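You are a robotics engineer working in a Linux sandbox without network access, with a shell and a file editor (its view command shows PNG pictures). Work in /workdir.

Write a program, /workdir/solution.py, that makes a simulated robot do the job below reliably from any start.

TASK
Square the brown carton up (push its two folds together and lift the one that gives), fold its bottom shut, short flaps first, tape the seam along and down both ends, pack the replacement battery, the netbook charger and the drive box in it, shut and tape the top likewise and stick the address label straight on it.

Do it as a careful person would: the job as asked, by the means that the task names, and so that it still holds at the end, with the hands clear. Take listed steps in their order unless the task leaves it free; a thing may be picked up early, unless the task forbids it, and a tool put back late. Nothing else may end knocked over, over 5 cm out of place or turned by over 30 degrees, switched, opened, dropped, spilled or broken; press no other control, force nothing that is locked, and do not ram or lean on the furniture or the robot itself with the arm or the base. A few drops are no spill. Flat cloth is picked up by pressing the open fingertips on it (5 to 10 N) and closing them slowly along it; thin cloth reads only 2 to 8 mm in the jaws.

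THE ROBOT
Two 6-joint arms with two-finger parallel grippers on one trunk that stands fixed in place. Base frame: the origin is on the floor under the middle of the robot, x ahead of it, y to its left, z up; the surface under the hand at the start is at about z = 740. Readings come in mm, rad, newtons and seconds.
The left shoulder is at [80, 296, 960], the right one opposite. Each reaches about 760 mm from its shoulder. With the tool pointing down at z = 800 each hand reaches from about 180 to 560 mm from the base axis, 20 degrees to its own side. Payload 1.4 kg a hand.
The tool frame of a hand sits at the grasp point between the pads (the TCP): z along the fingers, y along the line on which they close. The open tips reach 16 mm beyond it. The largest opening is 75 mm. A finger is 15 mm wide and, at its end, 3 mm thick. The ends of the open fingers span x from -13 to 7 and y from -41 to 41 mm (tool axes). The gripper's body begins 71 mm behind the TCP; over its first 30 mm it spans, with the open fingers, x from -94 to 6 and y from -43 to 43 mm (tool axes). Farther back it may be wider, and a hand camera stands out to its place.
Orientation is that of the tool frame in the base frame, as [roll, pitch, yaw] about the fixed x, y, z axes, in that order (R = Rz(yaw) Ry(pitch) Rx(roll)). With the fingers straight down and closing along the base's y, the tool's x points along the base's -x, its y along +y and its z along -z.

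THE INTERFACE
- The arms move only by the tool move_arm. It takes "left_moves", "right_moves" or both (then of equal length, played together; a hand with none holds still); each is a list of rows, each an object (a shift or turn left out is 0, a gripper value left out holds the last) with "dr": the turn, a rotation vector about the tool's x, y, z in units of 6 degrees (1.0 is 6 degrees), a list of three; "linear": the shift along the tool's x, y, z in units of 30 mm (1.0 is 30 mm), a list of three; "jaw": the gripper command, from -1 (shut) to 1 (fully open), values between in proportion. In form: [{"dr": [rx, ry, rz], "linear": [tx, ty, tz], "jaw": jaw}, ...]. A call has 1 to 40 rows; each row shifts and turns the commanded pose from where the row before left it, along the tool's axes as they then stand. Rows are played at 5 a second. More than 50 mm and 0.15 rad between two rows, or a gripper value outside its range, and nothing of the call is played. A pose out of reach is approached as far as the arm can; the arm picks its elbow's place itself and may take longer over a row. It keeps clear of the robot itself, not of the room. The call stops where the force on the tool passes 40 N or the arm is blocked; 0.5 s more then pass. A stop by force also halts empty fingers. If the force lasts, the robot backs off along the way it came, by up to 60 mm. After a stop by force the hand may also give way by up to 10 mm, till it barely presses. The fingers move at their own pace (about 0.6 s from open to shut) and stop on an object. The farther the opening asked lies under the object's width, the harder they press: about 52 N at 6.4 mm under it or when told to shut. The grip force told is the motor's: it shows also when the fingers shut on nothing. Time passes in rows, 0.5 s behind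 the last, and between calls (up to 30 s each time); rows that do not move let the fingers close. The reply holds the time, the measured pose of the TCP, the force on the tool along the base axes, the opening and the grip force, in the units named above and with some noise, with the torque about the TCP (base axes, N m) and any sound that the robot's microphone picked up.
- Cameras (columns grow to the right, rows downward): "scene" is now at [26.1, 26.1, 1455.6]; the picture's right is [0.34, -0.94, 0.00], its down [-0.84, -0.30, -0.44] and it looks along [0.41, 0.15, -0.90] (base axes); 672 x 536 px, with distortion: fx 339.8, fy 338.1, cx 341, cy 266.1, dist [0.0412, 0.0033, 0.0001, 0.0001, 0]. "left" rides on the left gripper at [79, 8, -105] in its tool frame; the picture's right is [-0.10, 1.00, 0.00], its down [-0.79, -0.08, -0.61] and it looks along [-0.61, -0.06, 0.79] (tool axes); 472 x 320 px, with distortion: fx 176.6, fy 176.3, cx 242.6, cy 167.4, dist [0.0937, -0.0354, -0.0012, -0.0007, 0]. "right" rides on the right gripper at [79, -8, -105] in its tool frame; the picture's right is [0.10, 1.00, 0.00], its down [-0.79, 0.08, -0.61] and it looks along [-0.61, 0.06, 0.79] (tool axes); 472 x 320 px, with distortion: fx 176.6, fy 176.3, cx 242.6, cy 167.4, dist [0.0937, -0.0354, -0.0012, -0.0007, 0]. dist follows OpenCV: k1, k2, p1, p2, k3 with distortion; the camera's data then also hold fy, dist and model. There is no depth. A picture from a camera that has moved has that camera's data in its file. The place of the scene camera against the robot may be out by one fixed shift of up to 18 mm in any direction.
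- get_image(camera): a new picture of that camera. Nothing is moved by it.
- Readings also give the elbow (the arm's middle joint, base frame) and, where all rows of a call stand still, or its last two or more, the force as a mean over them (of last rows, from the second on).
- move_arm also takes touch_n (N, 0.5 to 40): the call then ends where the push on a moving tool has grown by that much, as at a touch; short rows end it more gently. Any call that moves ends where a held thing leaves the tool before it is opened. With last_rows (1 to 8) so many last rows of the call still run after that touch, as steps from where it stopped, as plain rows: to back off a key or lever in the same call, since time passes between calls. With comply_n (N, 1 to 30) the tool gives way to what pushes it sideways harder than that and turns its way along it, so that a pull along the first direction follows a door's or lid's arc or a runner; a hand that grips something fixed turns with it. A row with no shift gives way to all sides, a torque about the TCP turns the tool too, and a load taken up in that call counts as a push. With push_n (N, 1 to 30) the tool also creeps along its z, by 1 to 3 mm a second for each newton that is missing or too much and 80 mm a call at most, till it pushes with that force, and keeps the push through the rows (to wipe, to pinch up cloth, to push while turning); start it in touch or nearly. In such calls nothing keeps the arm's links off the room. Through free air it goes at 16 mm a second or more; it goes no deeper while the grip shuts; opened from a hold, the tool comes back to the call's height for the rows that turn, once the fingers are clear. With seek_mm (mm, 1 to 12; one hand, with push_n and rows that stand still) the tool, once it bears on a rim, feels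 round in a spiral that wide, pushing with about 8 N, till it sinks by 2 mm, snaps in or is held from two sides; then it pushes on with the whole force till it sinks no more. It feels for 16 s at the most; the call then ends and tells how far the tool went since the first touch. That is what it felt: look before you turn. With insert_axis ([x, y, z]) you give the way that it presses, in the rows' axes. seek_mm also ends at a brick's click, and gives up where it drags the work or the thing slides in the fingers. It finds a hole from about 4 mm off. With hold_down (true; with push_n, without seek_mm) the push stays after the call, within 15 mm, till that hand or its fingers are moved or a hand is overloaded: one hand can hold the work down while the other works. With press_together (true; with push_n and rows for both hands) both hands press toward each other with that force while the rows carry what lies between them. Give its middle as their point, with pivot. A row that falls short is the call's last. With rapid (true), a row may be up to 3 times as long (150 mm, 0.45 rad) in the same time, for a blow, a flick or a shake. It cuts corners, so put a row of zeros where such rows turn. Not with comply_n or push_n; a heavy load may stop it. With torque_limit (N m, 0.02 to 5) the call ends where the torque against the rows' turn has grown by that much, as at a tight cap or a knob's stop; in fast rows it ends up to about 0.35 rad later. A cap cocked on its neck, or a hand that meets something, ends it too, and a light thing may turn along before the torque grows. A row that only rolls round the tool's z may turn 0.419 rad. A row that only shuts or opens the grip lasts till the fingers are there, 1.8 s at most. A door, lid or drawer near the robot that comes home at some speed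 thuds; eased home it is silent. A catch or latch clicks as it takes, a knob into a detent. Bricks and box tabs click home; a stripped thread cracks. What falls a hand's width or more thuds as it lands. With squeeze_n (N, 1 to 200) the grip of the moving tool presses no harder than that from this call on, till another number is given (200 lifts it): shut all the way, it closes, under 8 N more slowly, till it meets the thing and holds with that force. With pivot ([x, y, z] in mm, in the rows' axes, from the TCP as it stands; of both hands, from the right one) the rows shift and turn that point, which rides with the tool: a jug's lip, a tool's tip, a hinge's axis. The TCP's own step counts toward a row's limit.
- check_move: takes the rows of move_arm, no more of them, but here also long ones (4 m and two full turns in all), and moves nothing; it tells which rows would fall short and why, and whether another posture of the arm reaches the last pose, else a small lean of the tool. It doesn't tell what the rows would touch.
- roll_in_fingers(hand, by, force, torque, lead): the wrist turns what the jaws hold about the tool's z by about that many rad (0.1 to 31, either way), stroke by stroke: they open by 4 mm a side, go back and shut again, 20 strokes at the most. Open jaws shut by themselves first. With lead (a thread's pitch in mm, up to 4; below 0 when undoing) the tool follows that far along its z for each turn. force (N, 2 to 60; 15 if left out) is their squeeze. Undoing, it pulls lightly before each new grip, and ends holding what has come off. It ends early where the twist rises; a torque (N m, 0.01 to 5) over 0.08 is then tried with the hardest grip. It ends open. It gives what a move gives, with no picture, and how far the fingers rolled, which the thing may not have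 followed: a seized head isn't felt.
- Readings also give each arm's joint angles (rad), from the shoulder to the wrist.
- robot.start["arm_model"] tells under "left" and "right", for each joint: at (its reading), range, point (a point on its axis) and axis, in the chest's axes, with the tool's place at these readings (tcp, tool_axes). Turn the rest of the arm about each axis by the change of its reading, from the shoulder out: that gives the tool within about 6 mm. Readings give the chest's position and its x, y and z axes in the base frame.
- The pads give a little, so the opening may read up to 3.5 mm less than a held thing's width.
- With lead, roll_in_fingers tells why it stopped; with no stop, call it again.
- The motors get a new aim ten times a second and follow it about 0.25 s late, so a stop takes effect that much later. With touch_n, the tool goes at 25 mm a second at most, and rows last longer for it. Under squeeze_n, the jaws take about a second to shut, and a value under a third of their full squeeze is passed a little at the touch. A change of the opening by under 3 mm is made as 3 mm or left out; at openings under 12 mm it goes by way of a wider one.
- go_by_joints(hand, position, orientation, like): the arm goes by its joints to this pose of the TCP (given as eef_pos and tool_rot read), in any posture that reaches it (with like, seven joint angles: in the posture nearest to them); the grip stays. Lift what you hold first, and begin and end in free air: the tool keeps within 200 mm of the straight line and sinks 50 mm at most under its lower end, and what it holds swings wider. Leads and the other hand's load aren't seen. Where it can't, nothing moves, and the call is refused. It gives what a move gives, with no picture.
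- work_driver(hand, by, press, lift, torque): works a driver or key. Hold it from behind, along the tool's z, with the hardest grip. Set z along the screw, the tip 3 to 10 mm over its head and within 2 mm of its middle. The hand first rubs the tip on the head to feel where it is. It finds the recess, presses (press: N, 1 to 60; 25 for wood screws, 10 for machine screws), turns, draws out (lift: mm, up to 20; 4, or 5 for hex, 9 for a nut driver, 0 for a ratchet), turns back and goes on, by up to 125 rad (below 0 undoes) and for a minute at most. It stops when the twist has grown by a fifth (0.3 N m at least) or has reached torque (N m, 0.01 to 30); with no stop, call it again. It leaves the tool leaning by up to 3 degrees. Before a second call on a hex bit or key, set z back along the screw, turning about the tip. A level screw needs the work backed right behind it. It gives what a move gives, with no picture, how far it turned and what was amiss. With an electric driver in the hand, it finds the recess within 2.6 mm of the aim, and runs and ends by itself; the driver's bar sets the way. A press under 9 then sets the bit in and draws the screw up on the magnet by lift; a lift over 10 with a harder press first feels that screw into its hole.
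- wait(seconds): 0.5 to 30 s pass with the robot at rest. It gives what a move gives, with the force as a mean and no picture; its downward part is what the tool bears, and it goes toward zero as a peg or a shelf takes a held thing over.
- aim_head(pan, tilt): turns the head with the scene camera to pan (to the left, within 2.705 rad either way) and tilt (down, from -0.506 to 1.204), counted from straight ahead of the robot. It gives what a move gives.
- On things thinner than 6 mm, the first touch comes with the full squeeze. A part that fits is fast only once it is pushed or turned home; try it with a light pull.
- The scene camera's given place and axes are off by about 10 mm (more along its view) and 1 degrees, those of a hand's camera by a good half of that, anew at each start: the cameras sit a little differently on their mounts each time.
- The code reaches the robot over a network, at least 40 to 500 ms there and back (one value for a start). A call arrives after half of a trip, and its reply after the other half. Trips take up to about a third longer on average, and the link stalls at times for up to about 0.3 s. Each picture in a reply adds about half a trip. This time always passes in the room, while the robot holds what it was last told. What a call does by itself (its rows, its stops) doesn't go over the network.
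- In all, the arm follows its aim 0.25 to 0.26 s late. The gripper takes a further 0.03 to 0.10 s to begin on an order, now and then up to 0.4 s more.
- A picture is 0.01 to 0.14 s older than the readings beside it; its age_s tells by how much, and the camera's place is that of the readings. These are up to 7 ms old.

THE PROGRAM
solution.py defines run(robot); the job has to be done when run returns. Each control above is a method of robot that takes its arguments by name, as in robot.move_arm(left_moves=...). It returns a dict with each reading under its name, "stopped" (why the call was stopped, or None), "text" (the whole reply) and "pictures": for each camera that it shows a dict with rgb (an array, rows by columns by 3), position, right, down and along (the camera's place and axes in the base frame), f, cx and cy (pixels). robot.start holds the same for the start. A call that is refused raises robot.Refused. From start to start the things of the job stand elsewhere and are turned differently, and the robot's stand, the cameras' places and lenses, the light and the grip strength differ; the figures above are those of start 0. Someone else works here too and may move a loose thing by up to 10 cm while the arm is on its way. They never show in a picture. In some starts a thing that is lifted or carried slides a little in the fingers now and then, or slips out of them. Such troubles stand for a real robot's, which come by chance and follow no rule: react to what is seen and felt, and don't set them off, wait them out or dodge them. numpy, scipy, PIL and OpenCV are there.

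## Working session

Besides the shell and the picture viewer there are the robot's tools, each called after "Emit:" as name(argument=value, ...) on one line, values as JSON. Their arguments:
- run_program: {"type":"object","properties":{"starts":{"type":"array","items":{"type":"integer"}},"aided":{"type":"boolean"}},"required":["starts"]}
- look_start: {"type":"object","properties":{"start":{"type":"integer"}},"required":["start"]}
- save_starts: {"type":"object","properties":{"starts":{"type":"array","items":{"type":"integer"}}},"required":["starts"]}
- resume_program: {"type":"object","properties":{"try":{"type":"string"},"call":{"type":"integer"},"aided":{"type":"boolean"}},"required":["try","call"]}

Start 0 reads:
clock: 0.0
left_eef_pos: [318.9, 236.0, 998.8]
left_tool_rot: [-3.131, 0.015, 3.131]
left_ft_force: [-0.2, -0.2, -0.9]
left_ft_torque: [-0.02, 0.02, -0.04]
left_gripper_width: 75.0
left_grasp_force: 0.1
left_joint angles: [0.206, 0.129, 0.0, 1.611, 1.384, 1.564, 0.195]
left_elbow: [113.0, 289.0, 1222.0]
right_eef_pos: [272.2, -26.4, 978.9]
right_tool_rot: [3.14, 0.018, -3.119]
right_ft_force: [-0.7, 0.6, 0.3]
right_ft_torque: [0.0, 0.03, -0.03]
right_gripper_width: 75.0
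right_grasp_force: 0.0
right_joint angles: [0.826, 0.393, 0.0, 1.354, 1.382, 1.581, 0.803]
right_elbow: [142.0, -211.1, 1204.0]
chest position: [0.1, -0.1, 959.9]
chest axes: [[1.0, 0.0, 0.0], [0.0, 1.0, 0.0], [0.0, 0.0, 1.0]]
head pan, tilt: [0.346, 1.115]
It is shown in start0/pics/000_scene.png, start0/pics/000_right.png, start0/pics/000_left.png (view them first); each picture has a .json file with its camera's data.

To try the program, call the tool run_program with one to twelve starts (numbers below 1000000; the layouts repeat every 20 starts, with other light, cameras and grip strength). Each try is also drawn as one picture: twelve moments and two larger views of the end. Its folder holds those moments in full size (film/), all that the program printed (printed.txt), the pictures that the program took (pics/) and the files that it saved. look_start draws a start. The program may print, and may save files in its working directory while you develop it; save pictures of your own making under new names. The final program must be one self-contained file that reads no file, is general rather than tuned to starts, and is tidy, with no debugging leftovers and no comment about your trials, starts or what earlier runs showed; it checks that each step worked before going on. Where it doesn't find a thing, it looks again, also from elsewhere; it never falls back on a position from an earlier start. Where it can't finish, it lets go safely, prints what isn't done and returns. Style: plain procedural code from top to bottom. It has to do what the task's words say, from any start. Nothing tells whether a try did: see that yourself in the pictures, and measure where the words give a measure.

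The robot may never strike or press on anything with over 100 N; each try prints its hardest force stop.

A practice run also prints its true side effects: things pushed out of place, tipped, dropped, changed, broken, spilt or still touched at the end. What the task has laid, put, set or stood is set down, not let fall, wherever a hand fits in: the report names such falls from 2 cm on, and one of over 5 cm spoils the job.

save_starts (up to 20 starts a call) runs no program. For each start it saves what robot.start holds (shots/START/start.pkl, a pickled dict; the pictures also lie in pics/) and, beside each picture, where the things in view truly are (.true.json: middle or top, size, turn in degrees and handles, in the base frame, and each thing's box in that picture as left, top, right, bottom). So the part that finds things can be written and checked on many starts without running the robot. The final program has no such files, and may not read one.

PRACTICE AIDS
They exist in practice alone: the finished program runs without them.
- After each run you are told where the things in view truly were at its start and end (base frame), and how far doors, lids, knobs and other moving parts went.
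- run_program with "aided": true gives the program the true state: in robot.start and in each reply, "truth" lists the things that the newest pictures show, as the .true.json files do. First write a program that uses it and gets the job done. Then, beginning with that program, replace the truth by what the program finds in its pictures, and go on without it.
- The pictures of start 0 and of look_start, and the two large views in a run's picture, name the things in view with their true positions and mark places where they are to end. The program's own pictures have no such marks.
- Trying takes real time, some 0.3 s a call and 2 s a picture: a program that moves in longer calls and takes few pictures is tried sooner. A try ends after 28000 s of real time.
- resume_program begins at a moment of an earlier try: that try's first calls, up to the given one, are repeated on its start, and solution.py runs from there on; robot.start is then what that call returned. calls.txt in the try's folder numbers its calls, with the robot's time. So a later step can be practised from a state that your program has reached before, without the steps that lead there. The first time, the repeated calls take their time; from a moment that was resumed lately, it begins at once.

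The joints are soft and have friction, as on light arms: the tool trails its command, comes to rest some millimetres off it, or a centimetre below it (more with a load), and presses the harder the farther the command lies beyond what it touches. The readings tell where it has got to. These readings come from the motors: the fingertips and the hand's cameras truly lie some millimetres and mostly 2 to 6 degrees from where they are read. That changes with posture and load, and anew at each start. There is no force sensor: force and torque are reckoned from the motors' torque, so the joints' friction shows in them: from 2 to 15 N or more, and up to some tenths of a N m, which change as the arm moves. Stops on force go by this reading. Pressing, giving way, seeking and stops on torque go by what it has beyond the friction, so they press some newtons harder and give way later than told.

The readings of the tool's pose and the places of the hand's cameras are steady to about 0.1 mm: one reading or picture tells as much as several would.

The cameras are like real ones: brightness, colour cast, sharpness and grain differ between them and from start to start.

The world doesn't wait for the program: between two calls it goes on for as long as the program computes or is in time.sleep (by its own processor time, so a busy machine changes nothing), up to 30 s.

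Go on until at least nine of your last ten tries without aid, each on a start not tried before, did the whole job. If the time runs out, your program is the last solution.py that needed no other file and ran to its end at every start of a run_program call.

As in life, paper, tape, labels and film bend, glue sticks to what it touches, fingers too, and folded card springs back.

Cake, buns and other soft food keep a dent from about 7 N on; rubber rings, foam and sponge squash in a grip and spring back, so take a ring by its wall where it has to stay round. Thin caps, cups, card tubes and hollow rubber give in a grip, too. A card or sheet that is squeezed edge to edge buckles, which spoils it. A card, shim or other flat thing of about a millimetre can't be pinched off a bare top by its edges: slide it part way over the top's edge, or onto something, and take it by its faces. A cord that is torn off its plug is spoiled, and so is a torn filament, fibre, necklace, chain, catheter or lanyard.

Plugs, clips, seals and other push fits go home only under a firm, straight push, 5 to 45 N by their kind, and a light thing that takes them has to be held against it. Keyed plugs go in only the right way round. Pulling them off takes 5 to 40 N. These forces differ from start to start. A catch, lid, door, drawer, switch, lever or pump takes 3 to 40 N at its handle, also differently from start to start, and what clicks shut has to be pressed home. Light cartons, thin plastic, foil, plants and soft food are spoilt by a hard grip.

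```bash
cd /workdir; ls -laR . | head -50; cat start0/pics/*.json; nproc; free -g; python3 -V; pip list 2>/dev/null
```

```text
.:
total 16
drwxr-xr-x  4 agent agent 4096 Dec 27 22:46 .
drwxr-xr-x 22 root  root  4096 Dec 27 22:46 ..
drwxr-xr-x  2 agent agent 4096 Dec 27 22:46 pics
drwxr-xr-x  3 agent agent 4096 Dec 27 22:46 start0

./pics:
total 8
drwxr-xr-x 2 agent agent 4096 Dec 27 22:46 .
drwxr-xr-x 4 agent agent 4096 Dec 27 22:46 ..

./start0:
total 12
drwxr-xr-x 3 agent agent 4096 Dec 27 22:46 .
drwxr-xr-x 4 agent agent 4096 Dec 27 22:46 ..
drwxr-xr-x 2 agent agent 4096 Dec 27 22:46 pics

./start0/pics:
total 1024
drwxr-xr-x 2 agent agent   4096 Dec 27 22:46 .
drwxr-xr-x 3 agent agent   4096 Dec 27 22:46 ..
-rw-r--r-- 1 agent agent    277 Jan  1  1970 000_left.json
-rw-r--r-- 1 agent agent 217974 Jan  1  1970 000_left.png
-rw-r--r-- 1 agent agent    277 Jan  1  1970 000_right.json
-rw-r--r-- 1 agent agent 227471 Jan  1  1970 000_right.png
-rw-r--r-- 1 agent agent    271 Jan  1  1970 000_scene.json
-rw-r--r-- 1 agent agent 576294 Jan  1  1970 000_scene.png
{"position": [237.1, 244.8, 1101.9], "right": [0.1084, 0.994, -0.0107], "down": [0.7764, -0.0779, 0.6253], "along": [0.6208, -0.0761, -0.7802], "f": 176.6, "cx": 242.6, "cy": 167.4, "fy": 176.3, "dist": [0.0937, -0.0354, -0.0012, -0.0007, 0], "model": "radial", "age_s": 0.039}{"position": [191.9, -36.8, 1081.9], "right": [-0.1197, 0.9928, -0.0018], "down": [0.7744, 0.0945, 0.6256], "along": [0.6212, 0.0735, -0.7802], "f": 176.6, "cx": 242.6, "cy": 167.4, "fy": 176.3, "dist": [0.0937, -0.0354, -0.0012, -0.0007, 0], "model": "radial", "age_s": 0.029}{"position": [26.1, 26.1, 1455.6], "right": [0.3395, -0.9406, 0.0], "down": [-0.8444, -0.3048, -0.4406], "along": [0.4145, 0.1496, -0.8977], "f": 339.8, "cx": 341.0, "cy":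 266.1, "fy": 338.1, "dist": [0.0412, 0.0033, 0.0001, 0.0001, 0], "model": "radial", "age_s": 0.035}2
               total        used        free      shared  buff/cache   available
Mem:               3           0           3           0           0           3
Swap:              0           0           0
Python 3.13.15
```

View /workdir/start0/pics/000_scene.png

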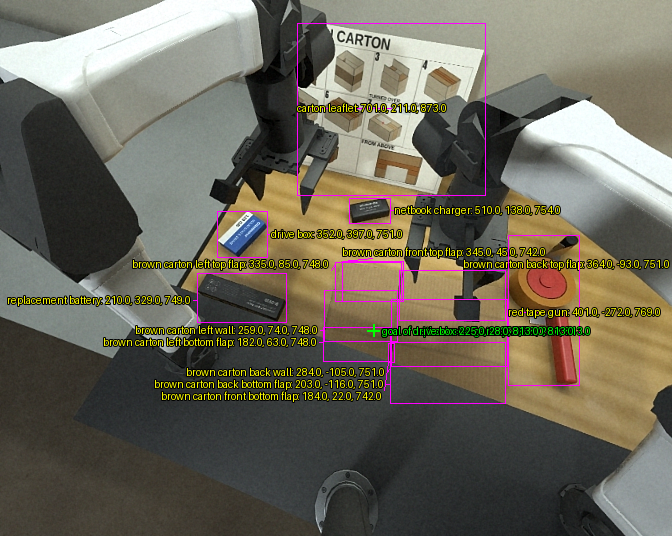

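View /workdir/start0/pics/000_left.png

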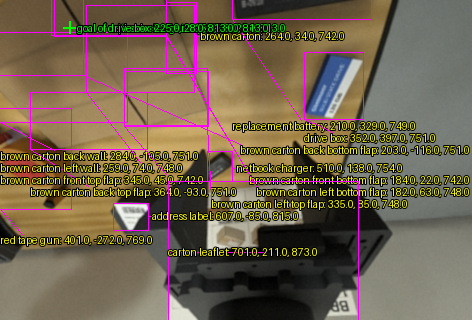

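View /workdir/start0/pics/000_right.png

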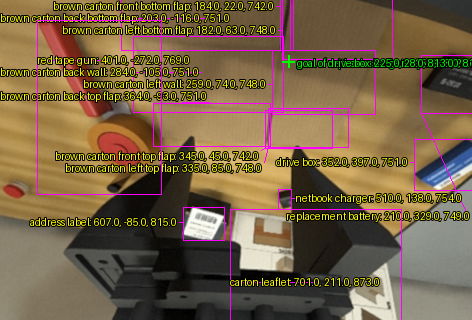

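Emit:
save_starts(starts=[0,1,2,3,4,5,6,7,8,9,10,11,12,13,14,15,16,17,18,19])

```text
shots/0: start.pkl, pics/000_scene.true.json, pics/000_right.true.json, pics/000_left.true.json
shots/1: start.pkl, pics/000_scene.true.json, pics/000_right.true.json, pics/000_left.true.json
shots/2: start.pkl, pics/000_scene.true.json, pics/000_right.true.json, pics/000_left.true.json
shots/3: start.pkl, pics/000_scene.true.json, pics/000_right.true.json, pics/000_left.true.json
shots/4: start.pkl, pics/000_scene.true.json, pics/000_right.true.json, pics/000_left.true.json
shots/5: start.pkl, pics/000_scene.true.json, pics/000_right.true.json, pics/000_left.true.json
shots/6: start.pkl, pics/000_scene.true.json, pics/000_right.true.json, pics/000_left.true.json
shots/7: start.pkl, pics/000_scene.true.json, pics/000_right.true.json, pics/000_left.true.json
shots/8: start.pkl, pics/000_scene.true.json, pics/000_right.true.json, pics/000_left.true.json
shots/9: start.pkl, pics/000_scene.true.json, pics/000_right.true.json, pics/000_left.true.json
shots/10: start.pkl, pics/000_scene.true.json, pics/000_right.true.json, pics/000_left.true.json
shots/11: start.pkl, pics/000_scene.true.json, pics/000_right.true.json, pics/000_left.true.json
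shots/12: start.pkl, pics/000_scene.true.json, pics/000_right.true.json, pics/000_left.true.json
shots/13: start.pkl, pics/000_scene.true.json, pics/000_right.true.json, pics/000_left.true.json
shots/14: start.pkl, pics/000_scene.true.json, pics/000_right.true.json, pics/000_left.true.json
shots/15: start.pkl, pics/000_scene.true.json, pics/000_right.true.json, pics/000_left.true.json
shots/16: start.pkl, pics/000_scene.true.json, pics/000_right.true.json, pics/000_left.true.json
shots/17: start.pkl, pics/000_scene.true.json, pics/000_right.true.json, pics/000_left.true.json
shots/18: start.pkl, pics/000_scene.true.json, pics/000_right.true.json, pics/000_left.true.json
shots/19: start.pkl, pics/000_scene.true.json, pics/000_right.true.json, pics/000_left.true.json
```

```bash
cd /workdir; ls -R shots/0; for f in shots/0/pics/*.true.json; do echo $f; python3 -c "
import json,sys
d=json.load(open('$f'))
print(type(d))
if isinstance(d,dict):
    for k,v in d.items(): print(k,v)
else:
    for v in d: print(v)
"; done; python3 -c "
import pickle
d=pickle.load(open('shots/0/start.pkl','rb'))
for k,v in d.items():
    if k=='pictures':
        for c,p in v.items(): print(c,{a:(b if a!='rgb' else b.shape) for a,b in p.items()})
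    else: print(k,':',v)
"
```

```text
shots/0:
pics
start.pkl

shots/0/pics:
000_left.json
000_left.png
000_left.true.json
000_right.json
000_right.png
000_right.true.json
000_scene.json
000_scene.png
000_scene.true.json
shots/0/pics/000_left.true.json
<class 'dict'>
time_s 0.0
things [{'name': 'brown carton', 'centre': [264.0, 34.0, 742.0], 'size': [220.0, 91.0, 4.0], 'yaw': -82.0, 'tilt': 0, 'foot_top_z': [740.0, 743.0], 'box': [166, 2, 196, 73]}, {'name': 'replacement battery', 'centre': [210.0, 329.0, 749.0], 'size': [188.0, 46.0, 18.0], 'yaw': 90.0, 'tilt': 0, 'foot_top_z': [740.0, 758.0], 'box': [232, -18, 371, 19]}, {'name': 'brown carton inside', 'top': [225.0, 28.0, 813.0], 'size': [208.0, 128.0], 'yaw': -82.0}, {'name': 'netbook charger', 'centre': [510.0, 138.0, 754.0], 'size': [92.0, 40.0, 28.0], 'yaw': -58.0, 'tilt': 0, 'foot_top_z': [740.0, 768.0], 'box': [207, 151, 232, 181]}, {'name': 'drive box', 'centre': [352.0, 397.0, 751.0], 'size': [100.0, 56.0, 22.0], 'yaw': 164.0, 'tilt': 0, 'foot_top_z': [740.0, 762.0], 'box': [304, 52, 363, 119]}, {'name': 'address label', 'centre': [607.0, -85.0, 815.0], 'size': [76.0, 114.0, 0.0], 'yaw': -101.0, 'tilt': 0, 'foot_top_z': [814.0, 816.0], 'box': [113, 203, 148, 230]}, {'name': 'brown carton back wall', 'centre': [284.0, -105.0, 751.0], 'moves': 'turns', 'axis': [-0.99, -0.14, 0.0], 'pivot': [299.0, -214.0, 749.0], 'now': 178.0, 'shut_open': [90.0, 0.0], 'box': [-18, 32, 127, 122]}, {'name': 'brown carton back top flap', 'centre': [364.0, -93.0, 751.0], 'handles': [[391.0, -89.0, 751.0]], 'moves': 'turns', 'axis': [-0.14, 0.99, 0.0], 'pivot': [329.0, -98.0, 751.0], 'now': 0.0, 'shut_open': [90.0, 0.0], 'box': [30, 92, 147, 149]}, {'name': 'brown carton back bottom flap', 'centre': [203.0, -116.0, 751.0], 'handles':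 [[181.0, -155.0, 751.0]], 'moves': 'turns', 'axis': [0.14, -0.99, 0.0], 'pivot': [239.0, -111.0, 751.0], 'now': 0.0, 'shut_open': [90.0, 0.0], 'box': [-22, -18, 83, 75]}, {'name': 'brown carton left wall', 'centre': [259.0, 74.0, 748.0], 'moves': 'turns', 'axis': [-0.99, -0.14, 0.0], 'pivot': [268.0, 4.0, 749.0], 'now': 2.0, 'shut_open': [90.0, 0.0], 'box': [86, 5, 194, 92]}, {'name': 'brown carton front top flap', 'centre': [345.0, 45.0, 742.0], 'handles': [[372.0, 49.0, 742.0]], 'moves': 'turns', 'axis': [0.14, -0.99, 0.0], 'pivot': [309.0, 40.0, 742.0], 'now': 0.0, 'shut_open': [90.0, 0.0], 'box': [124, 71, 208, 126]}, {'name': 'brown carton front bottom flap', 'centre': [184.0, 22.0, 742.0], 'handles': [[152.0, 54.0, 742.0]], 'moves': 'turns', 'axis': [-0.14, 0.99, 0.0], 'pivot': [219.0, 27.0, 742.0], 'now': 0.0, 'shut_open': [90.0, 0.0], 'box': [51, -18, 166, 35]}, {'name': 'brown carton left top flap', 'centre': [335.0, 85.0, 748.0], 'handles': [[362.0, 88.0, 748.0]], 'moves': 'turns', 'axis': [-0.14, 0.99, -0.03], 'pivot': [300.0, 79.0, 748.0], 'now': 0.0, 'shut_open': [90.0, 0.0], 'box': [124, 68, 207, 125]}, {'name': 'brown carton left bottom flap', 'centre': [182.0, 63.0, 748.0], 'handles': [[158.0, 37.0, 749.0]], 'moves': 'turns', 'axis': [0.14, -0.99, 0.03], 'pivot': [217.0, 68.0, 748.0], 'now': 0.0, 'shut_open': [90.0, 0.0], 'box': [54, -18, 166, 36]}, {'name': 'red tape gun', 'centre': [401.0, -272.0, 769.0], 'size': [307.0, 125.0, 58.0], 'yaw': 11.0, 'tilt': 0, 'foot_top_z': [740.0, 798.0], 'handles': [[312.0, -307.0, 769.0]], 'box': [-26, 108, 71, 209]}, {'name': 'carton leaflet', 'centre': [701.0, 211.0, 873.0], 'size': [420.0, 193.0, 265.0], 'yaw': -87.0, 'tilt': 0, 'foot_top_z': [740.0, 1005.0], 'box': [168, 181, 358, 326]}]
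shots/0/pics/000_right.true.json
<class 'dict'>
time_s 0.0
things [{'name': 'brown carton', 'centre': [264.0, 34.0, 742.0], 'size': [220.0, 91.0, 4.0], 'yaw': -82.0, 'tilt': 0, 'foot_top_z': [740.0, 743.0]}, {'name': 'replacement battery', 'centre': [210.0, 329.0, 749.0], 'size': [188.0, 46.0, 18.0], 'yaw': 90.0, 'tilt': 0, 'foot_top_z': [740.0, 758.0], 'box': [421, 55, 509, 113]}, {'name': 'brown carton inside', 'top': [225.0, 28.0, 813.0], 'size': [208.0, 128.0], 'yaw': -82.0}, {'name': 'netbook charger', 'centre': [510.0, 138.0, 754.0], 'size': [92.0, 40.0, 28.0], 'yaw': -58.0, 'tilt': 0, 'foot_top_z': [740.0, 768.0], 'box': [278, 189, 291, 209]}, {'name': 'drive box', 'centre': [352.0, 397.0, 751.0], 'size': [100.0, 56.0, 22.0], 'yaw': 164.0, 'tilt': 0, 'foot_top_z': [740.0, 762.0], 'box': [414, 139, 491, 190]}, {'name': 'address label', 'centre': [607.0, -85.0, 815.0], 'size': [76.0, 114.0, 0.0], 'yaw': -101.0, 'tilt': 0, 'foot_top_z': [814.0, 816.0], 'box': [183, 207, 224, 240]}, {'name': 'brown carton back wall', 'centre': [284.0, -105.0, 751.0], 'moves': 'turns', 'axis': [-0.99, -0.14, 0.0], 'pivot': [299.0, -214.0, 749.0], 'now': 178.0, 'shut_open': [90.0, 0.0], 'box': [133, 36, 283, 112]}, {'name': 'brown carton back top flap', 'centre': [364.0, -93.0, 751.0], 'handles': [[391.0, -89.0, 751.0]], 'moves': 'turns', 'axis': [-0.14, 0.99, 0.0], 'pivot': [329.0, -98.0, 751.0], 'now': 0.0, 'shut_open': [90.0, 0.0], 'box': [153, 103, 270, 146]}, {'name': 'brown carton back bottom flap', 'centre': [203.0, -116.0, 751.0], 'handles': [[181.0, -155.0, 751.0]], 'moves': 'turns', 'axis': [0.14, -0.99, 0.0], 'pivot': [239.0, -111.0, 751.0], 'now': 0.0, 'shut_open': [90.0, 0.0], 'box': [121, -19, 290, 50]}, {'name': 'brown carton left wall', 'centre': [259.0, 74.0, 748.0], 'moves':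 'turns', 'axis': [-0.99, -0.14, 0.0], 'pivot': [268.0, 4.0, 749.0], 'now': 2.0, 'shut_open': [90.0, 0.0], 'box': [272, 50, 375, 114]}, {'name': 'brown carton front top flap', 'centre': [345.0, 45.0, 742.0], 'handles': [[372.0, 49.0, 742.0]], 'moves': 'turns', 'axis': [0.14, -0.99, 0.0], 'pivot': [309.0, 40.0, 742.0], 'now': 0.0, 'shut_open': [90.0, 0.0], 'box': [265, 110, 332, 148]}, {'name': 'brown carton front bottom flap', 'centre': [184.0, 22.0, 742.0], 'handles': [[152.0, 54.0, 742.0]], 'moves': 'turns', 'axis': [-0.14, 0.99, 0.0], 'pivot': [219.0, 27.0, 742.0], 'now': 0.0, 'shut_open': [90.0, 0.0], 'box': [280, -17, 293, 50]}, {'name': 'brown carton left top flap', 'centre': [335.0, 85.0, 748.0], 'handles': [[362.0, 88.0, 748.0]], 'moves': 'turns', 'axis': [-0.14, 0.99, -0.03], 'pivot': [300.0, 79.0, 748.0], 'now': 0.0, 'shut_open': [90.0, 0.0], 'box': [268, 108, 348, 147]}, {'name': 'brown carton left bottom flap', 'centre': [182.0, 63.0, 748.0], 'handles': [[158.0, 37.0, 749.0]], 'moves': 'turns', 'axis': [0.14, -0.99, 0.03], 'pivot': [217.0, 68.0, 748.0], 'now': 0.0, 'shut_open': [90.0, 0.0], 'box': [282, -16, 392, 59]}, {'name': 'red tape gun', 'centre': [401.0, -272.0, 769.0], 'size': [307.0, 125.0, 58.0], 'yaw': 11.0, 'tilt': 0, 'foot_top_z': [740.0, 798.0], 'handles': [[312.0, -307.0, 769.0]], 'box': [37, 20, 161, 194]}, {'name': 'carton leaflet', 'centre': [701.0, 211.0, 873.0], 'size': [420.0, 193.0, 265.0], 'yaw': -87.0, 'tilt': 0, 'foot_top_z': [740.0, 1005.0], 'box': [230, 209, 401, 351]}]
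shots/0/pics/000_scene.true.json
<class 'dict'>
time_s 0.0
things [{'name': 'brown carton', 'centre': [264.0, 34.0, 742.0], 'size': [220.0, 91.0, 4.0], 'yaw': -82.0, 'tilt': 0, 'foot_top_z': [740.0, 743.0]}, {'name': 'replacement battery', 'centre': [210.0, 329.0, 749.0], 'size': [188.0, 46.0, 18.0], 'yaw': 90.0, 'tilt': 0, 'foot_top_z': [740.0, 758.0], 'box': [197, 273, 286, 322]}, {'name': 'brown carton inside', 'top': [225.0, 28.0, 813.0], 'size': [208.0, 128.0], 'yaw': -82.0}, {'name': 'netbook charger', 'centre': [510.0, 138.0, 754.0], 'size': [92.0, 40.0, 28.0], 'yaw': -58.0, 'tilt': 0, 'foot_top_z': [740.0, 768.0], 'box': [349, 198, 390, 223]}, {'name': 'drive box', 'centre': [352.0, 397.0, 751.0], 'size': [100.0, 56.0, 22.0], 'yaw': 164.0, 'tilt': 0, 'foot_top_z': [740.0, 762.0], 'box': [217, 211, 267, 257]}, {'name': 'address label', 'centre': [607.0, -85.0, 815.0], 'size': [76.0, 114.0, 0.0], 'yaw': -101.0, 'tilt': 0, 'foot_top_z': [814.0, 816.0]}, {'name': 'brown carton back wall', 'centre': [284.0, -105.0, 751.0], 'moves': 'turns', 'axis': [-0.99, -0.14, 0.0], 'pivot': [299.0, -214.0, 749.0], 'now': 178.0, 'shut_open': [90.0, 0.0], 'box': [391, 299, 507, 366]}, {'name': 'brown carton back top flap', 'centre': [364.0, -93.0, 751.0], 'handles': [[391.0, -89.0, 751.0]], 'moves': 'turns', 'axis': [-0.14, 0.99, 0.0], 'pivot': [329.0, -98.0, 751.0], 'now': 0.0, 'shut_open': [90.0, 0.0], 'box': [399, 270, 505, 320]}, {'name': 'brown carton back bottom flap', 'centre': [203.0, -116.0, 751.0], 'handles': [[181.0, -155.0, 751.0]], 'moves': 'turns', 'axis': [0.14, -0.99, 0.0], 'pivot': [239.0, -111.0, 751.0], 'now': 0.0, 'shut_open': [90.0, 0.0], 'box': [390, 342, 505, 403]}, {'name': 'brown carton left wall', 'centre': [259.0, 74.0, 748.0], 'moves': 'turns', 'axis': [-0.99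, -0.14, 0.0], 'pivot': [268.0, 4.0, 749.0], 'now': 2.0, 'shut_open': [90.0, 0.0], 'box': [324, 290, 397, 341]}, {'name': 'brown carton front top flap', 'centre': [345.0, 45.0, 742.0], 'handles': [[372.0, 49.0, 742.0]], 'moves': 'turns', 'axis': [0.14, -0.99, 0.0], 'pivot': [309.0, 40.0, 742.0], 'now': 0.0, 'shut_open': [90.0, 0.0], 'box': [342, 261, 403, 301]}, {'name': 'brown carton front bottom flap', 'centre': [184.0, 22.0, 742.0], 'handles': [[152.0, 54.0, 742.0]], 'moves': 'turns', 'axis': [-0.14, 0.99, 0.0], 'pivot': [219.0, 27.0, 742.0], 'now': 0.0, 'shut_open': [90.0, 0.0], 'box': [388, 343, 394, 362]}, {'name': 'brown carton left top flap', 'centre': [335.0, 85.0, 748.0], 'handles': [[362.0, 88.0, 748.0]], 'moves': 'turns', 'axis': [-0.14, 0.99, -0.03], 'pivot': [300.0, 79.0, 748.0], 'now': 0.0, 'shut_open': [90.0, 0.0], 'box': [335, 262, 401, 301]}, {'name': 'brown carton left bottom flap', 'centre': [182.0, 63.0, 748.0], 'handles': [[158.0, 37.0, 749.0]], 'moves': 'turns', 'axis': [0.14, -0.99, 0.03], 'pivot': [217.0, 68.0, 748.0], 'now': 0.0, 'shut_open': [90.0, 0.0], 'box': [323, 327, 390, 361]}, {'name': 'red tape gun', 'centre': [401.0, -272.0, 769.0], 'size': [307.0, 125.0, 58.0], 'yaw': 11.0, 'tilt': 0, 'foot_top_z': [740.0, 798.0], 'handles': [[312.0, -307.0, 769.0]], 'box': [508, 235, 579, 385]}, {'name': 'carton leaflet', 'centre': [701.0, 211.0, 873.0], 'size': [420.0, 193.0, 265.0], 'yaw': -87.0, 'tilt': 0, 'foot_top_z': [740.0, 1005.0], 'box': [297, 23, 485, 195]}]
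stopped : None
text : clock: 0.0
left_eef_pos: [318.9, 236.0, 998.8]
left_tool_rot: [-3.131, 0.015, 3.131]
left_ft_force: [-0.2, -0.2, -0.9]
left_ft_torque: [-0.02, 0.02, -0.04]
left_gripper_width: 75.0
left_grasp_force: 0.1
left_joint angles: [0.206, 0.129, 0.0, 1.611, 1.384, 1.564, 0.195]
left_elbow: [113.0, 289.0, 1222.0]
right_eef_pos: [272.2, -26.4, 978.9]
right_tool_rot: [3.14, 0.018, -3.119]
right_ft_force: [-0.7, 0.6, 0.3]
right_ft_torque: [0.0, 0.03, -0.03]
right_gripper_width: 75.0
right_grasp_force: 0.0
right_joint angles: [0.826, 0.393, 0.0, 1.354, 1.382, 1.581, 0.803]
right_elbow: [142.0, -211.1, 1204.0]
chest position: [0.1, -0.1, 959.9]
chest axes: [[1.0, 0.0, 0.0], [0.0, 1.0, 0.0], [0.0, 0.0, 1.0]]
head pan, tilt: [0.346, 1.115]
clock : 0.0
left_eef_pos : [318.9, 236.0, 998.8]
left_tool_rot : [-3.131, 0.015, 3.131]
left_ft_force : [-0.2, -0.2, -0.9]
left_ft_torque : [-0.02, 0.02, -0.04]
left_gripper_width : 75.0
left_grasp_force : 0.1
left_joint angles : [0.206, 0.129, 0.0, 1.611, 1.384, 1.564, 0.195]
left_elbow : [113.0, 289.0, 1222.0]
right_eef_pos : [272.2, -26.4, 978.9]
right_tool_rot : [3.14, 0.018, -3.119]
right_ft_force : [-0.7, 0.6, 0.3]
right_ft_torque : [0.0, 0.03, -0.03]
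right_gripper_width : 75.0
right_grasp_force : 0.0
right_joint angles : [0.826, 0.393, 0.0, 1.354, 1.382, 1.581, 0.803]
right_elbow : [142.0, -211.1, 1204.0]
chest position : [0.1, -0.1, 959.9]
chest axes : [[1.0, 0.0, 0.0], [0.0, 1.0, 0.0], [0.0, 0.0, 1.0]]
head pan, tilt : [0.346, 1.115]
scene {'position': array([  26.1,   26.1, 1455.6]), 'right': array([ 0.3395, -0.9406,  0.    ]), 'down': array([-0.8444, -0.3048, -0.4406]), 'along': array([ 0.4145,  0.1496, -0.8977]), 'f': 339.8, 'cx': 341.0, 'cy': 266.1, 'fy': 338.1, 'dist': array([0.0412, 0.0033, 0.0001, 0.0001, 0.    ]), 'model': 'radial', 'age_s': 0.035, 'rgb': (536, 672, 3)}
right {'position': array([ 191.9,  -36.8, 1081.9]), 'right': array([-0.1197,  0.9928, -0.0018]), 'down': array([0.7744, 0.0945, 0.6256]), 'along': array([ 0.6212,  0.0735, -0.7802]), 'f': 176.6, 'cx': 242.6, 'cy': 167.4, 'fy': 176.3, 'dist': array([ 0.0937, -0.0354, -0.0012, -0.0007,  0.    ]), 'model': 'radial', 'age_s': 0.029, 'rgb': (320, 472, 3)}
left {'position': array([ 237.1,  244.8, 1101.9]), 'right': array([ 0.1084,  0.994 , -0.0107]), 'down': array([ 0.7764, -0.0779,  0.6253]), 'along': array([ 0.6208, -0.0761, -0.7802]), 'f': 176.6, 'cx': 242.6, 'cy': 167.4, 'fy': 176.3, 'dist': array([ 0.0937, -0.0354, -0.0012, -0.0007,  0.    ]), 'model': 'radial', 'age_s': 0.039, 'rgb': (320, 472, 3)}
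arm_model : {'left': {'at': [0.20612, 0.12933, 0.00017, 1.61042, 1.38474, 1.56347, 0.19583], 'range': [[-2.58309, 3.01942], [-1.53589, 2.05949], [0.0, 0.0], [0.03491, 3.05433], [-1.53589, 1.53589], [0.03491, 3.10669], [-2.05949, 2.05949]], 'point': [[60.0, 300.0, -40.9], [79.6, 295.9, 0.0], [79.6, 295.9, 0.0], [112.9, 288.9, 261.8], [359.2, 237.4, 279.8], [399.1, 229.1, 206.5], [360.9, 236.8, 170.5]], 'axis': [[0.0, 0.0, -1.0], [0.2047, 0.9788, 0.0], [0.0, 0.0, 0.0], [0.2047, 0.9788, 0.0], [0.2047, 0.9788, 0.0], [0.9787, -0.2047, 0.0171], [-0.0153, 0.0106, 0.9998]], 'slides': [False, False, False, False, False, False, False], 'tcp': [319.0, 235.9, 38.8], 'tool_axes': [[-0.9998, 0.0103, -0.0154], [0.0104, 0.9999, -0.0105], [0.0153, -0.0106, -0.9998]]}, 'right': {'at': [0.82554, 0.39218, 0.0, 1.3549, 1.38195, 1.58197, 0.80285], 'range': [[-2.58309, 3.01942], [-1.53589, 2.05949], [0.0, 0.0], [0.03491, 3.05433], [-1.53589, 1.53589], [0.03491, 3.10669], [-2.05949, 2.05949]], 'point': [[60.0, -300.0, -40.9], [73.5, -285.3, 0.0], [73.5, -285.3, 0.0], [142.0, -211.1, 244.0], [312.7, -26.1, 260.1], [340.1, 3.6, 186.6], [313.9, -25.4, 150.8]], 'axis': [[0.0, 0.0, 1.0], [-0.7349, 0.6782, 0.0], [0.0, 0.0, 0.0], [-0.7349, 0.6782, 0.0], [-0.7349, 0.6782, 0.0], [-0.6781, -0.7348, -0.0127], [0.0167, 0.0018, -0.9999]], 'slides': [False, False, False, False, False, False, False], 'tcp': [272.2, -26.2, 19.0], 'tool_axes': [[-0.9996, -0.0226, -0.0168], [-0.0227, 0.9997, 0.0014], [0.0167, 0.0018, -0.9999]]}}
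```

View /workdir/shots/0/pics/000_scene.png

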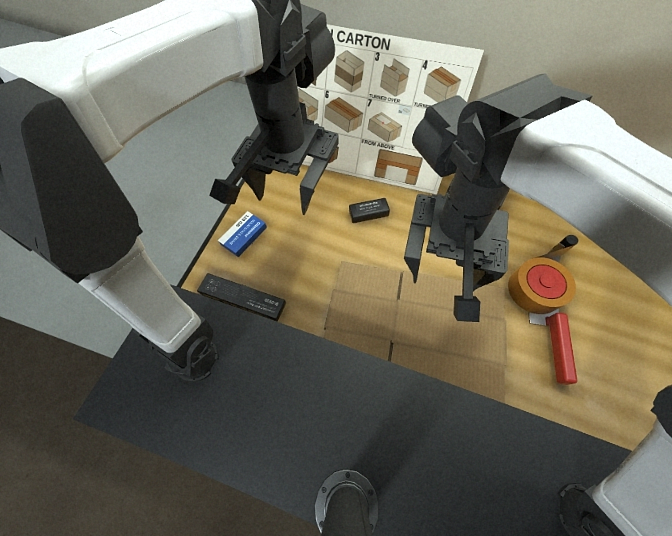

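```bash
cd /workdir; mkdir -p tmp; cat > montage.py <<'E'
import sys,cv2,numpy as np
def montage(files,out,cols=3,scale=1.0,labels=None):
    ims=[cv2.imread(f) if isinstance(f,str) else f for f in files]
    ims=[cv2.resize(i,None,fx=scale,fy=scale,interpolation=cv2.INTER_AREA if scale<1 else cv2.INTER_CUBIC) for i in ims]
    h=max(i.shape[0] for i in ims);w=max(i.shape[1] for i in ims)
    rows=(len(ims)+cols-1)//cols
    M=np.zeros((rows*h,cols*w,3),np.uint8)
    for k,i in enumerate(ims):
        r,c=divmod(k,cols); M[r*h:r*h+i.shape[0],c*w:c*w+i.shape[1]]=i
        t=labels[k] if labels else (files[k].split('/')[-1] if isinstance(files[k],str) else str(k))
        cv2.putText(M,t,(c*w+4,r*h+14),0,0.45,(0,255,255),1)
    cv2.imwrite(out,M)
if __name__=='__main__':
    montage(sys.argv[4:],sys.argv[1],int(sys.argv[2]),float(sys.argv[3]))
E
python3 -c "
from montage import montage
montage(['shots/%d/pics/000_scene.png'%i for i in range(1,10)],'tmp/m1.png',3,0.8,[str(i) for i in range(1,10)])
"
python3 - <<'E'
import json
for s in range(20):
    T={}
    for c in ('scene','left','right'):
        for t in json.load(open(f'shots/{s}/pics/000_{c}.true.json'))['things']: T[t['name']]=t
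    print('---',s)
    for n,t in T.items():
        if 'moves' in t: continue
        print('  ',n,t.get('centre',t.get('top')),t['size'],t['yaw'],t.get('handles',''))
E
```

```text
--- 0
   brown carton [264.0, 34.0, 742.0] [220.0, 91.0, 4.0] -82.0 
   replacement battery [210.0, 329.0, 749.0] [188.0, 46.0, 18.0] 90.0 
   brown carton inside [225.0, 28.0, 813.0] [208.0, 128.0] -82.0 
   netbook charger [510.0, 138.0, 754.0] [92.0, 40.0, 28.0] -58.0 
   drive box [352.0, 397.0, 751.0] [100.0, 56.0, 22.0] 164.0 
   address label [607.0, -85.0, 815.0] [76.0, 114.0, 0.0] -101.0 
   red tape gun [401.0, -272.0, 769.0] [307.0, 125.0, 58.0] 11.0 [[312.0, -307.0, 769.0]]
   carton leaflet [701.0, 211.0, 873.0] [420.0, 193.0, 265.0] -87.0 
--- 1
   brown carton [499.0, 41.0, 742.0] [220.0, 91.0, 4.0] -82.0 
   replacement battery [592.0, 375.0, 749.0] [188.0, 46.0, 18.0] 123.0 
   brown carton inside [459.0, 36.0, 813.0] [208.0, 128.0] -82.0 
   netbook charger [398.0, 332.0, 754.0] [92.0, 40.0, 28.0] -49.0 
   drive box [472.0, 218.0, 751.0] [100.0, 56.0, 22.0] -6.0 
   address label [715.0, -131.0, 815.0] [76.0, 114.0, 0.0] -69.0 
--- 2
   brown carton [312.0, -74.0, 742.0] [220.0, 91.0, 4.0] -90.0 
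   replacement battery [327.0, 268.0, 749.0] [188.0, 46.0, 18.0] -34.0 
   brown carton inside [272.0, -74.0, 813.0] [208.0, 128.0] -90.0 
   netbook charger [259.0, 147.0, 754.0] [92.0, 40.0, 28.0] 160.0 
   drive box [487.0, 159.0, 751.0] [100.0, 56.0, 22.0] 113.0 
   address label [514.0, -215.0, 815.0] [76.0, 114.0, 0.0] -71.0 
   label feeder [539.0, -207.0, 777.0] [120.0, 118.0, 75.0] -71.0 
   carton leaflet [708.0, 96.0, 873.0] [420.0, 193.0, 265.0] -90.0 
--- 3
   brown carton [420.0, -30.0, 742.0] [220.0, 91.0, 4.0] -90.0 
   replacement battery [490.0, 289.0, 749.0] [188.0, 46.0, 18.0] -27.0 
   brown carton inside [380.0, -30.0, 813.0] [208.0, 128.0] -90.0 
   netbook charger [488.0, 151.0, 754.0] [92.0, 40.0, 28.0] -9.0 
   drive box [614.0, 28.0, 751.0] [100.0, 56.0, 22.0] 123.0 
   address label [650.0, -190.0, 815.0] [76.0, 114.0, 0.0] -90.0 
   red tape gun [464.0, -406.0, 769.0] [307.0, 125.0, 58.0] 10.0 [[375.0, -439.0, 769.0]]
   label feeder [676.0, -190.0, 777.0] [120.0, 118.0, 75.0] -90.0 
--- 4
   brown carton [258.0, -77.0, 742.0] [220.0, 91.0, 4.0] -65.0 
   replacement battery [287.0, 257.0, 749.0] [188.0, 46.0, 18.0] -142.0 
   brown carton inside [222.0, -94.0, 813.0] [208.0, 128.0] -65.0 
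   netbook charger [301.0, 116.0, 754.0] [92.0, 40.0, 28.0] -121.0 
   drive box [479.0, 121.0, 751.0] [100.0, 56.0, 22.0] -20.0 
   address label [578.0, -246.0, 815.0] [76.0, 114.0, 0.0] -94.0 
   label feeder [604.0, -248.0, 777.0] [120.0, 118.0, 75.0] -94.0 
   carton leaflet [709.0, 70.0, 873.0] [420.0, 193.0, 265.0] -90.0 
--- 5
   brown carton [390.0, -6.0, 742.0] [220.0, 91.0, 4.0] -105.0 
   replacement battery [387.0, 358.0, 749.0] [188.0, 46.0, 18.0] 150.0 
   brown carton inside [351.0, 4.0, 813.0] [208.0, 128.0] -105.0 
   netbook charger [255.0, 175.0, 754.0] [92.0, 40.0, 28.0] 107.0 
   drive box [561.0, 193.0, 751.0] [100.0, 56.0, 22.0] 71.0 
   address label [544.0, -154.0, 815.0] [76.0, 114.0, 0.0] -105.0 
   label feeder [569.0, -160.0, 777.0] [120.0, 118.0, 75.0] -105.0 
   red tape gun [469.0, -430.0, 769.0] [307.0, 125.0, 58.0] -4.0 [[374.0, -442.0, 769.0]]
--- 6
   brown carton [403.0, -139.0, 742.0] [220.0, 91.0, 4.0] -86.0 
   replacement battery [514.0, 214.0, 749.0] [188.0, 46.0, 18.0] -147.0 
   brown carton inside [364.0, -142.0, 813.0] [208.0, 128.0] -86.0 
   netbook charger [635.0, -60.0, 754.0] [92.0, 40.0, 28.0] -18.0 
   drive box [589.0, 70.0, 751.0] [100.0, 56.0, 22.0] 74.0 
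   address label [612.0, -298.0, 815.0] [76.0, 114.0, 0.0] -111.0 
   label feeder [636.0, -308.0, 777.0] [120.0, 118.0, 75.0] -111.0 
   red tape gun [488.0, -522.0, 769.0] [307.0, 125.0, 58.0] 16.0 [[403.0, -565.0, 769.0]]
--- 7
   brown carton [362.0, -119.0, 742.0] [220.0, 91.0, 4.0] -90.0 
   replacement battery [343.0, 239.0, 749.0] [188.0, 46.0, 18.0] -1.0 
   brown carton inside [323.0, -119.0, 813.0] [208.0, 128.0] -90.0 
   netbook charger [376.0, 96.0, 754.0] [92.0, 40.0, 28.0] -121.0 
   drive box [497.0, 57.0, 751.0] [100.0, 56.0, 22.0] 52.0 
   address label [672.0, -232.0, 815.0] [76.0, 114.0, 0.0] -109.0 
   carton leaflet [725.0, 79.0, 873.0] [420.0, 193.0, 265.0] -91.0 
   red tape gun [493.0, -474.0, 769.0] [307.0, 125.0, 58.0] 17.0 [[409.0, -519.0, 769.0]]
--- 8
   replacement battery [404.0, 261.0, 749.0] [188.0, 46.0, 18.0] 4.0 
   brown carton inside [277.0, -1.0, 813.0] [208.0, 128.0] -113.0 
   netbook charger [545.0, 170.0, 754.0] [92.0, 40.0, 28.0] 39.0 
   drive box [316.0, 173.0, 751.0] [100.0, 56.0, 22.0] -10.0 
   address label [574.0, -155.0, 815.0] [76.0, 114.0, 0.0] -109.0 
   label feeder [599.0, -163.0, 777.0] [120.0, 118.0, 75.0] -109.0 
   red tape gun [395.0, -389.0, 769.0] [307.0, 125.0, 58.0] 19.0 [[312.0, -436.0, 769.0]]
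   carton leaflet [709.0, 170.0, 873.0] [420.0, 193.0, 265.0] -90.0 
--- 9
   brown carton [289.0, -14.0, 742.0] [220.0, 91.0, 4.0] -73.0 
   replacement battery [461.0, 287.0, 749.0] [188.0, 46.0, 18.0] 60.0 
   brown carton inside [251.0, -25.0, 813.0] [208.0, 128.0] -73.0 
   netbook charger [324.0, 166.0, 754.0] [92.0, 40.0, 28.0] -153.0 
   drive box [512.0, -49.0, 751.0] [100.0, 56.0, 22.0] 77.0 
   address label [616.0, -285.0, 815.0] [76.0, 114.0, 0.0] -80.0 
   label feeder [641.0, -280.0, 777.0] [120.0, 118.0, 75.0] -80.0 
   red tape gun [494.0, -459.0, 769.0] [307.0, 125.0, 58.0] 4.0 [[402.0, -483.0, 769.0]]
--- 10
   brown carton [390.0, 67.0, 742.0] [220.0, 91.0, 4.0] -78.0 
   replacement battery [450.0, 335.0, 749.0] [188.0, 46.0, 18.0] -80.0 
   brown carton inside [352.0, 58.0, 813.0] [208.0, 128.0] -78.0 
   netbook charger [314.0, 295.0, 754.0] [92.0, 40.0, 28.0] 126.0 
   drive box [581.0, 272.0, 751.0] [100.0, 56.0, 22.0] -164.0 
   address label [601.0, -10.0, 815.0] [76.0, 114.0, 0.0] -78.0 
   label feeder [626.0, -5.0, 777.0] [120.0, 118.0, 75.0] -78.0 
   red tape gun [541.0, -311.0, 769.0] [307.0, 125.0, 58.0] -10.0 [[446.0, -313.0, 769.0]]
--- 11
   brown carton [479.0, -156.0, 742.0] [220.0, 91.0, 4.0] -94.0 
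   replacement battery [404.0, 262.0, 749.0] [188.0, 46.0, 18.0] -84.0 
   brown carton inside [440.0, -153.0, 813.0] [208.0, 128.0] -94.0 
   netbook charger [456.0, 55.0, 754.0] [92.0, 40.0, 28.0] -30.0 
   drive box [546.0, 187.0, 751.0] [100.0, 56.0, 22.0] 164.0 
   address label [663.0, -297.0, 815.0] [76.0, 114.0, 0.0] -96.0 
   red tape gun [517.0, -503.0, 769.0] [307.0, 125.0, 58.0] 7.0 [[426.0, -531.0, 769.0]]
   label feeder [689.0, -300.0, 777.0] [120.0, 118.0, 75.0] -96.0 
--- 12
   brown carton [286.0, 38.0, 742.0] [220.0, 91.0, 4.0] -103.0 
   replacement battery [292.0, 344.0, 749.0] [188.0, 46.0, 18.0] 177.0 
   brown carton inside [248.0, 46.0, 813.0] [208.0, 128.0] -103.0 
   netbook charger [341.0, 240.0, 754.0] [92.0, 40.0, 28.0] -108.0 
   drive box [503.0, 83.0, 751.0] [100.0, 56.0, 22.0] 93.0 
   address label [524.0, -120.0, 815.0] [76.0, 114.0, 0.0] -107.0 
   label feeder [549.0, -128.0, 777.0] [120.0, 118.0, 75.0] -107.0 
   red tape gun [364.0, -343.0, 769.0] [307.0, 125.0, 58.0] -2.0 [[269.0, -356.0, 769.0]]
--- 13
   brown carton [249.0, 105.0, 742.0] [220.0, 91.0, 4.0] -74.0 
   replacement battery [371.0, 323.0, 749.0] [188.0, 46.0, 18.0] 168.0 
   brown carton inside [211.0, 94.0, 813.0] [208.0, 128.0] -74.0 
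   netbook charger [498.0, 48.0, 754.0] [92.0, 40.0, 28.0] 109.0 
   drive box [516.0, 206.0, 751.0] [100.0, 56.0, 22.0] 175.0 
   address label [506.0, -178.0, 815.0] [76.0, 114.0, 0.0] -98.0 
   label feeder [531.0, -182.0, 777.0] [120.0, 118.0, 75.0] -98.0 
   red tape gun [460.0, -357.0, 769.0] [307.0, 125.0, 58.0] 2.0 [[367.0, -378.0, 769.0]]
--- 14
   brown carton [320.0, 70.0, 742.0] [220.0, 91.0, 4.0] -90.0 
   replacement battery [511.0, 298.0, 749.0] [188.0, 46.0, 18.0] -144.0 
   brown carton inside [280.0, 70.0, 813.0] [208.0, 128.0] -90.0 
   netbook charger [235.0, 308.0, 754.0] [92.0, 40.0, 28.0] 162.0 
   drive box [510.0, 169.0, 751.0] [100.0, 56.0, 22.0] -165.0 
   address label [550.0, -90.0, 815.0] [76.0, 114.0, 0.0] -90.0 
   red tape gun [364.0, -306.0, 769.0] [307.0, 125.0, 58.0] 10.0 [[275.0, -339.0, 769.0]]
   label feeder [576.0, -90.0, 777.0] [120.0, 118.0, 75.0] -90.0 
--- 15
   brown carton [450.0, -11.0, 742.0] [220.0, 91.0, 4.0] -76.0 
   replacement battery [418.0, 206.0, 749.0] [188.0, 46.0, 18.0] -160.0 
   brown carton inside [412.0, -20.0, 813.0] [208.0, 128.0] -76.0 
   netbook charger [306.0, 412.0, 754.0] [92.0, 40.0, 28.0] -66.0 
   drive box [632.0, 93.0, 751.0] [100.0, 56.0, 22.0] 71.0 
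   address label [698.0, -142.0, 815.0] [76.0, 114.0, 0.0] -93.0 
   red tape gun [438.0, -338.0, 769.0] [307.0, 125.0, 58.0] 11.0 [[350.0, -373.0, 769.0]]
--- 16
   brown carton [353.0, -77.0, 742.0] [220.0, 91.0, 4.0] -89.0 
   replacement battery [551.0, 205.0, 749.0] [188.0, 46.0, 18.0] -134.0 
   brown carton inside [313.0, -78.0, 813.0] [208.0, 128.0] -89.0 
   netbook charger [356.0, 208.0, 754.0] [92.0, 40.0, 28.0] -80.0 
   drive box [559.0, -105.0, 751.0] [100.0, 56.0, 22.0] -162.0 
   address label [652.0, -252.0, 815.0] [76.0, 114.0, 0.0] -109.0 
--- 17
   brown carton [370.0, -80.0, 742.0] [220.0, 91.0, 4.0] -90.0 
   replacement battery [327.0, 221.0, 749.0] [188.0, 46.0, 18.0] 169.0 
   brown carton inside [330.0, -80.0, 813.0] [208.0, 128.0] -90.0 
   netbook charger [532.0, -115.0, 754.0] [92.0, 40.0, 28.0] 102.0 
   drive box [537.0, 171.0, 751.0] [100.0, 56.0, 22.0] 152.0 
   address label [600.0, -240.0, 815.0] [76.0, 114.0, 0.0] -90.0 
   label feeder [626.0, -240.0, 777.0] [120.0, 118.0, 75.0] -90.0 
   red tape gun [414.0, -456.0, 769.0] [307.0, 125.0, 58.0] 10.0 [[325.0, -489.0, 769.0]]
--- 18
   brown carton [379.0, -128.0, 742.0] [220.0, 91.0, 4.0] -85.0 
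   replacement battery [358.0, 147.0, 749.0] [188.0, 46.0, 18.0] 107.0 
   brown carton inside [339.0, -132.0, 813.0] [208.0, 128.0] -85.0 
   netbook charger [515.0, 52.0, 754.0] [92.0, 40.0, 28.0] -170.0 
   drive box [621.0, -40.0, 751.0] [100.0, 56.0, 22.0] -24.0 
   address label [668.0, -279.0, 815.0] [76.0, 114.0, 0.0] -112.0 
--- 19
   brown carton [392.0, -122.0, 742.0] [220.0, 91.0, 4.0] -81.0 
   replacement battery [401.0, 237.0, 749.0] [188.0, 46.0, 18.0] -82.0 
   brown carton inside [353.0, -128.0, 813.0] [208.0, 128.0] -81.0 
   netbook charger [274.0, 152.0, 754.0] [92.0, 40.0, 28.0] 131.0 
   drive box [547.0, 57.0, 751.0] [100.0, 56.0, 22.0] 140.0 
   address label [567.0, -260.0, 815.0] [76.0, 114.0, 0.0] -86.0 
   label feeder [593.0, -258.0, 777.0] [120.0, 118.0, 75.0] -86.0 
   red tape gun [431.0, -497.0, 769.0] [307.0, 125.0, 58.0] 11.0 [[343.0, -532.0, 769.0]]
```

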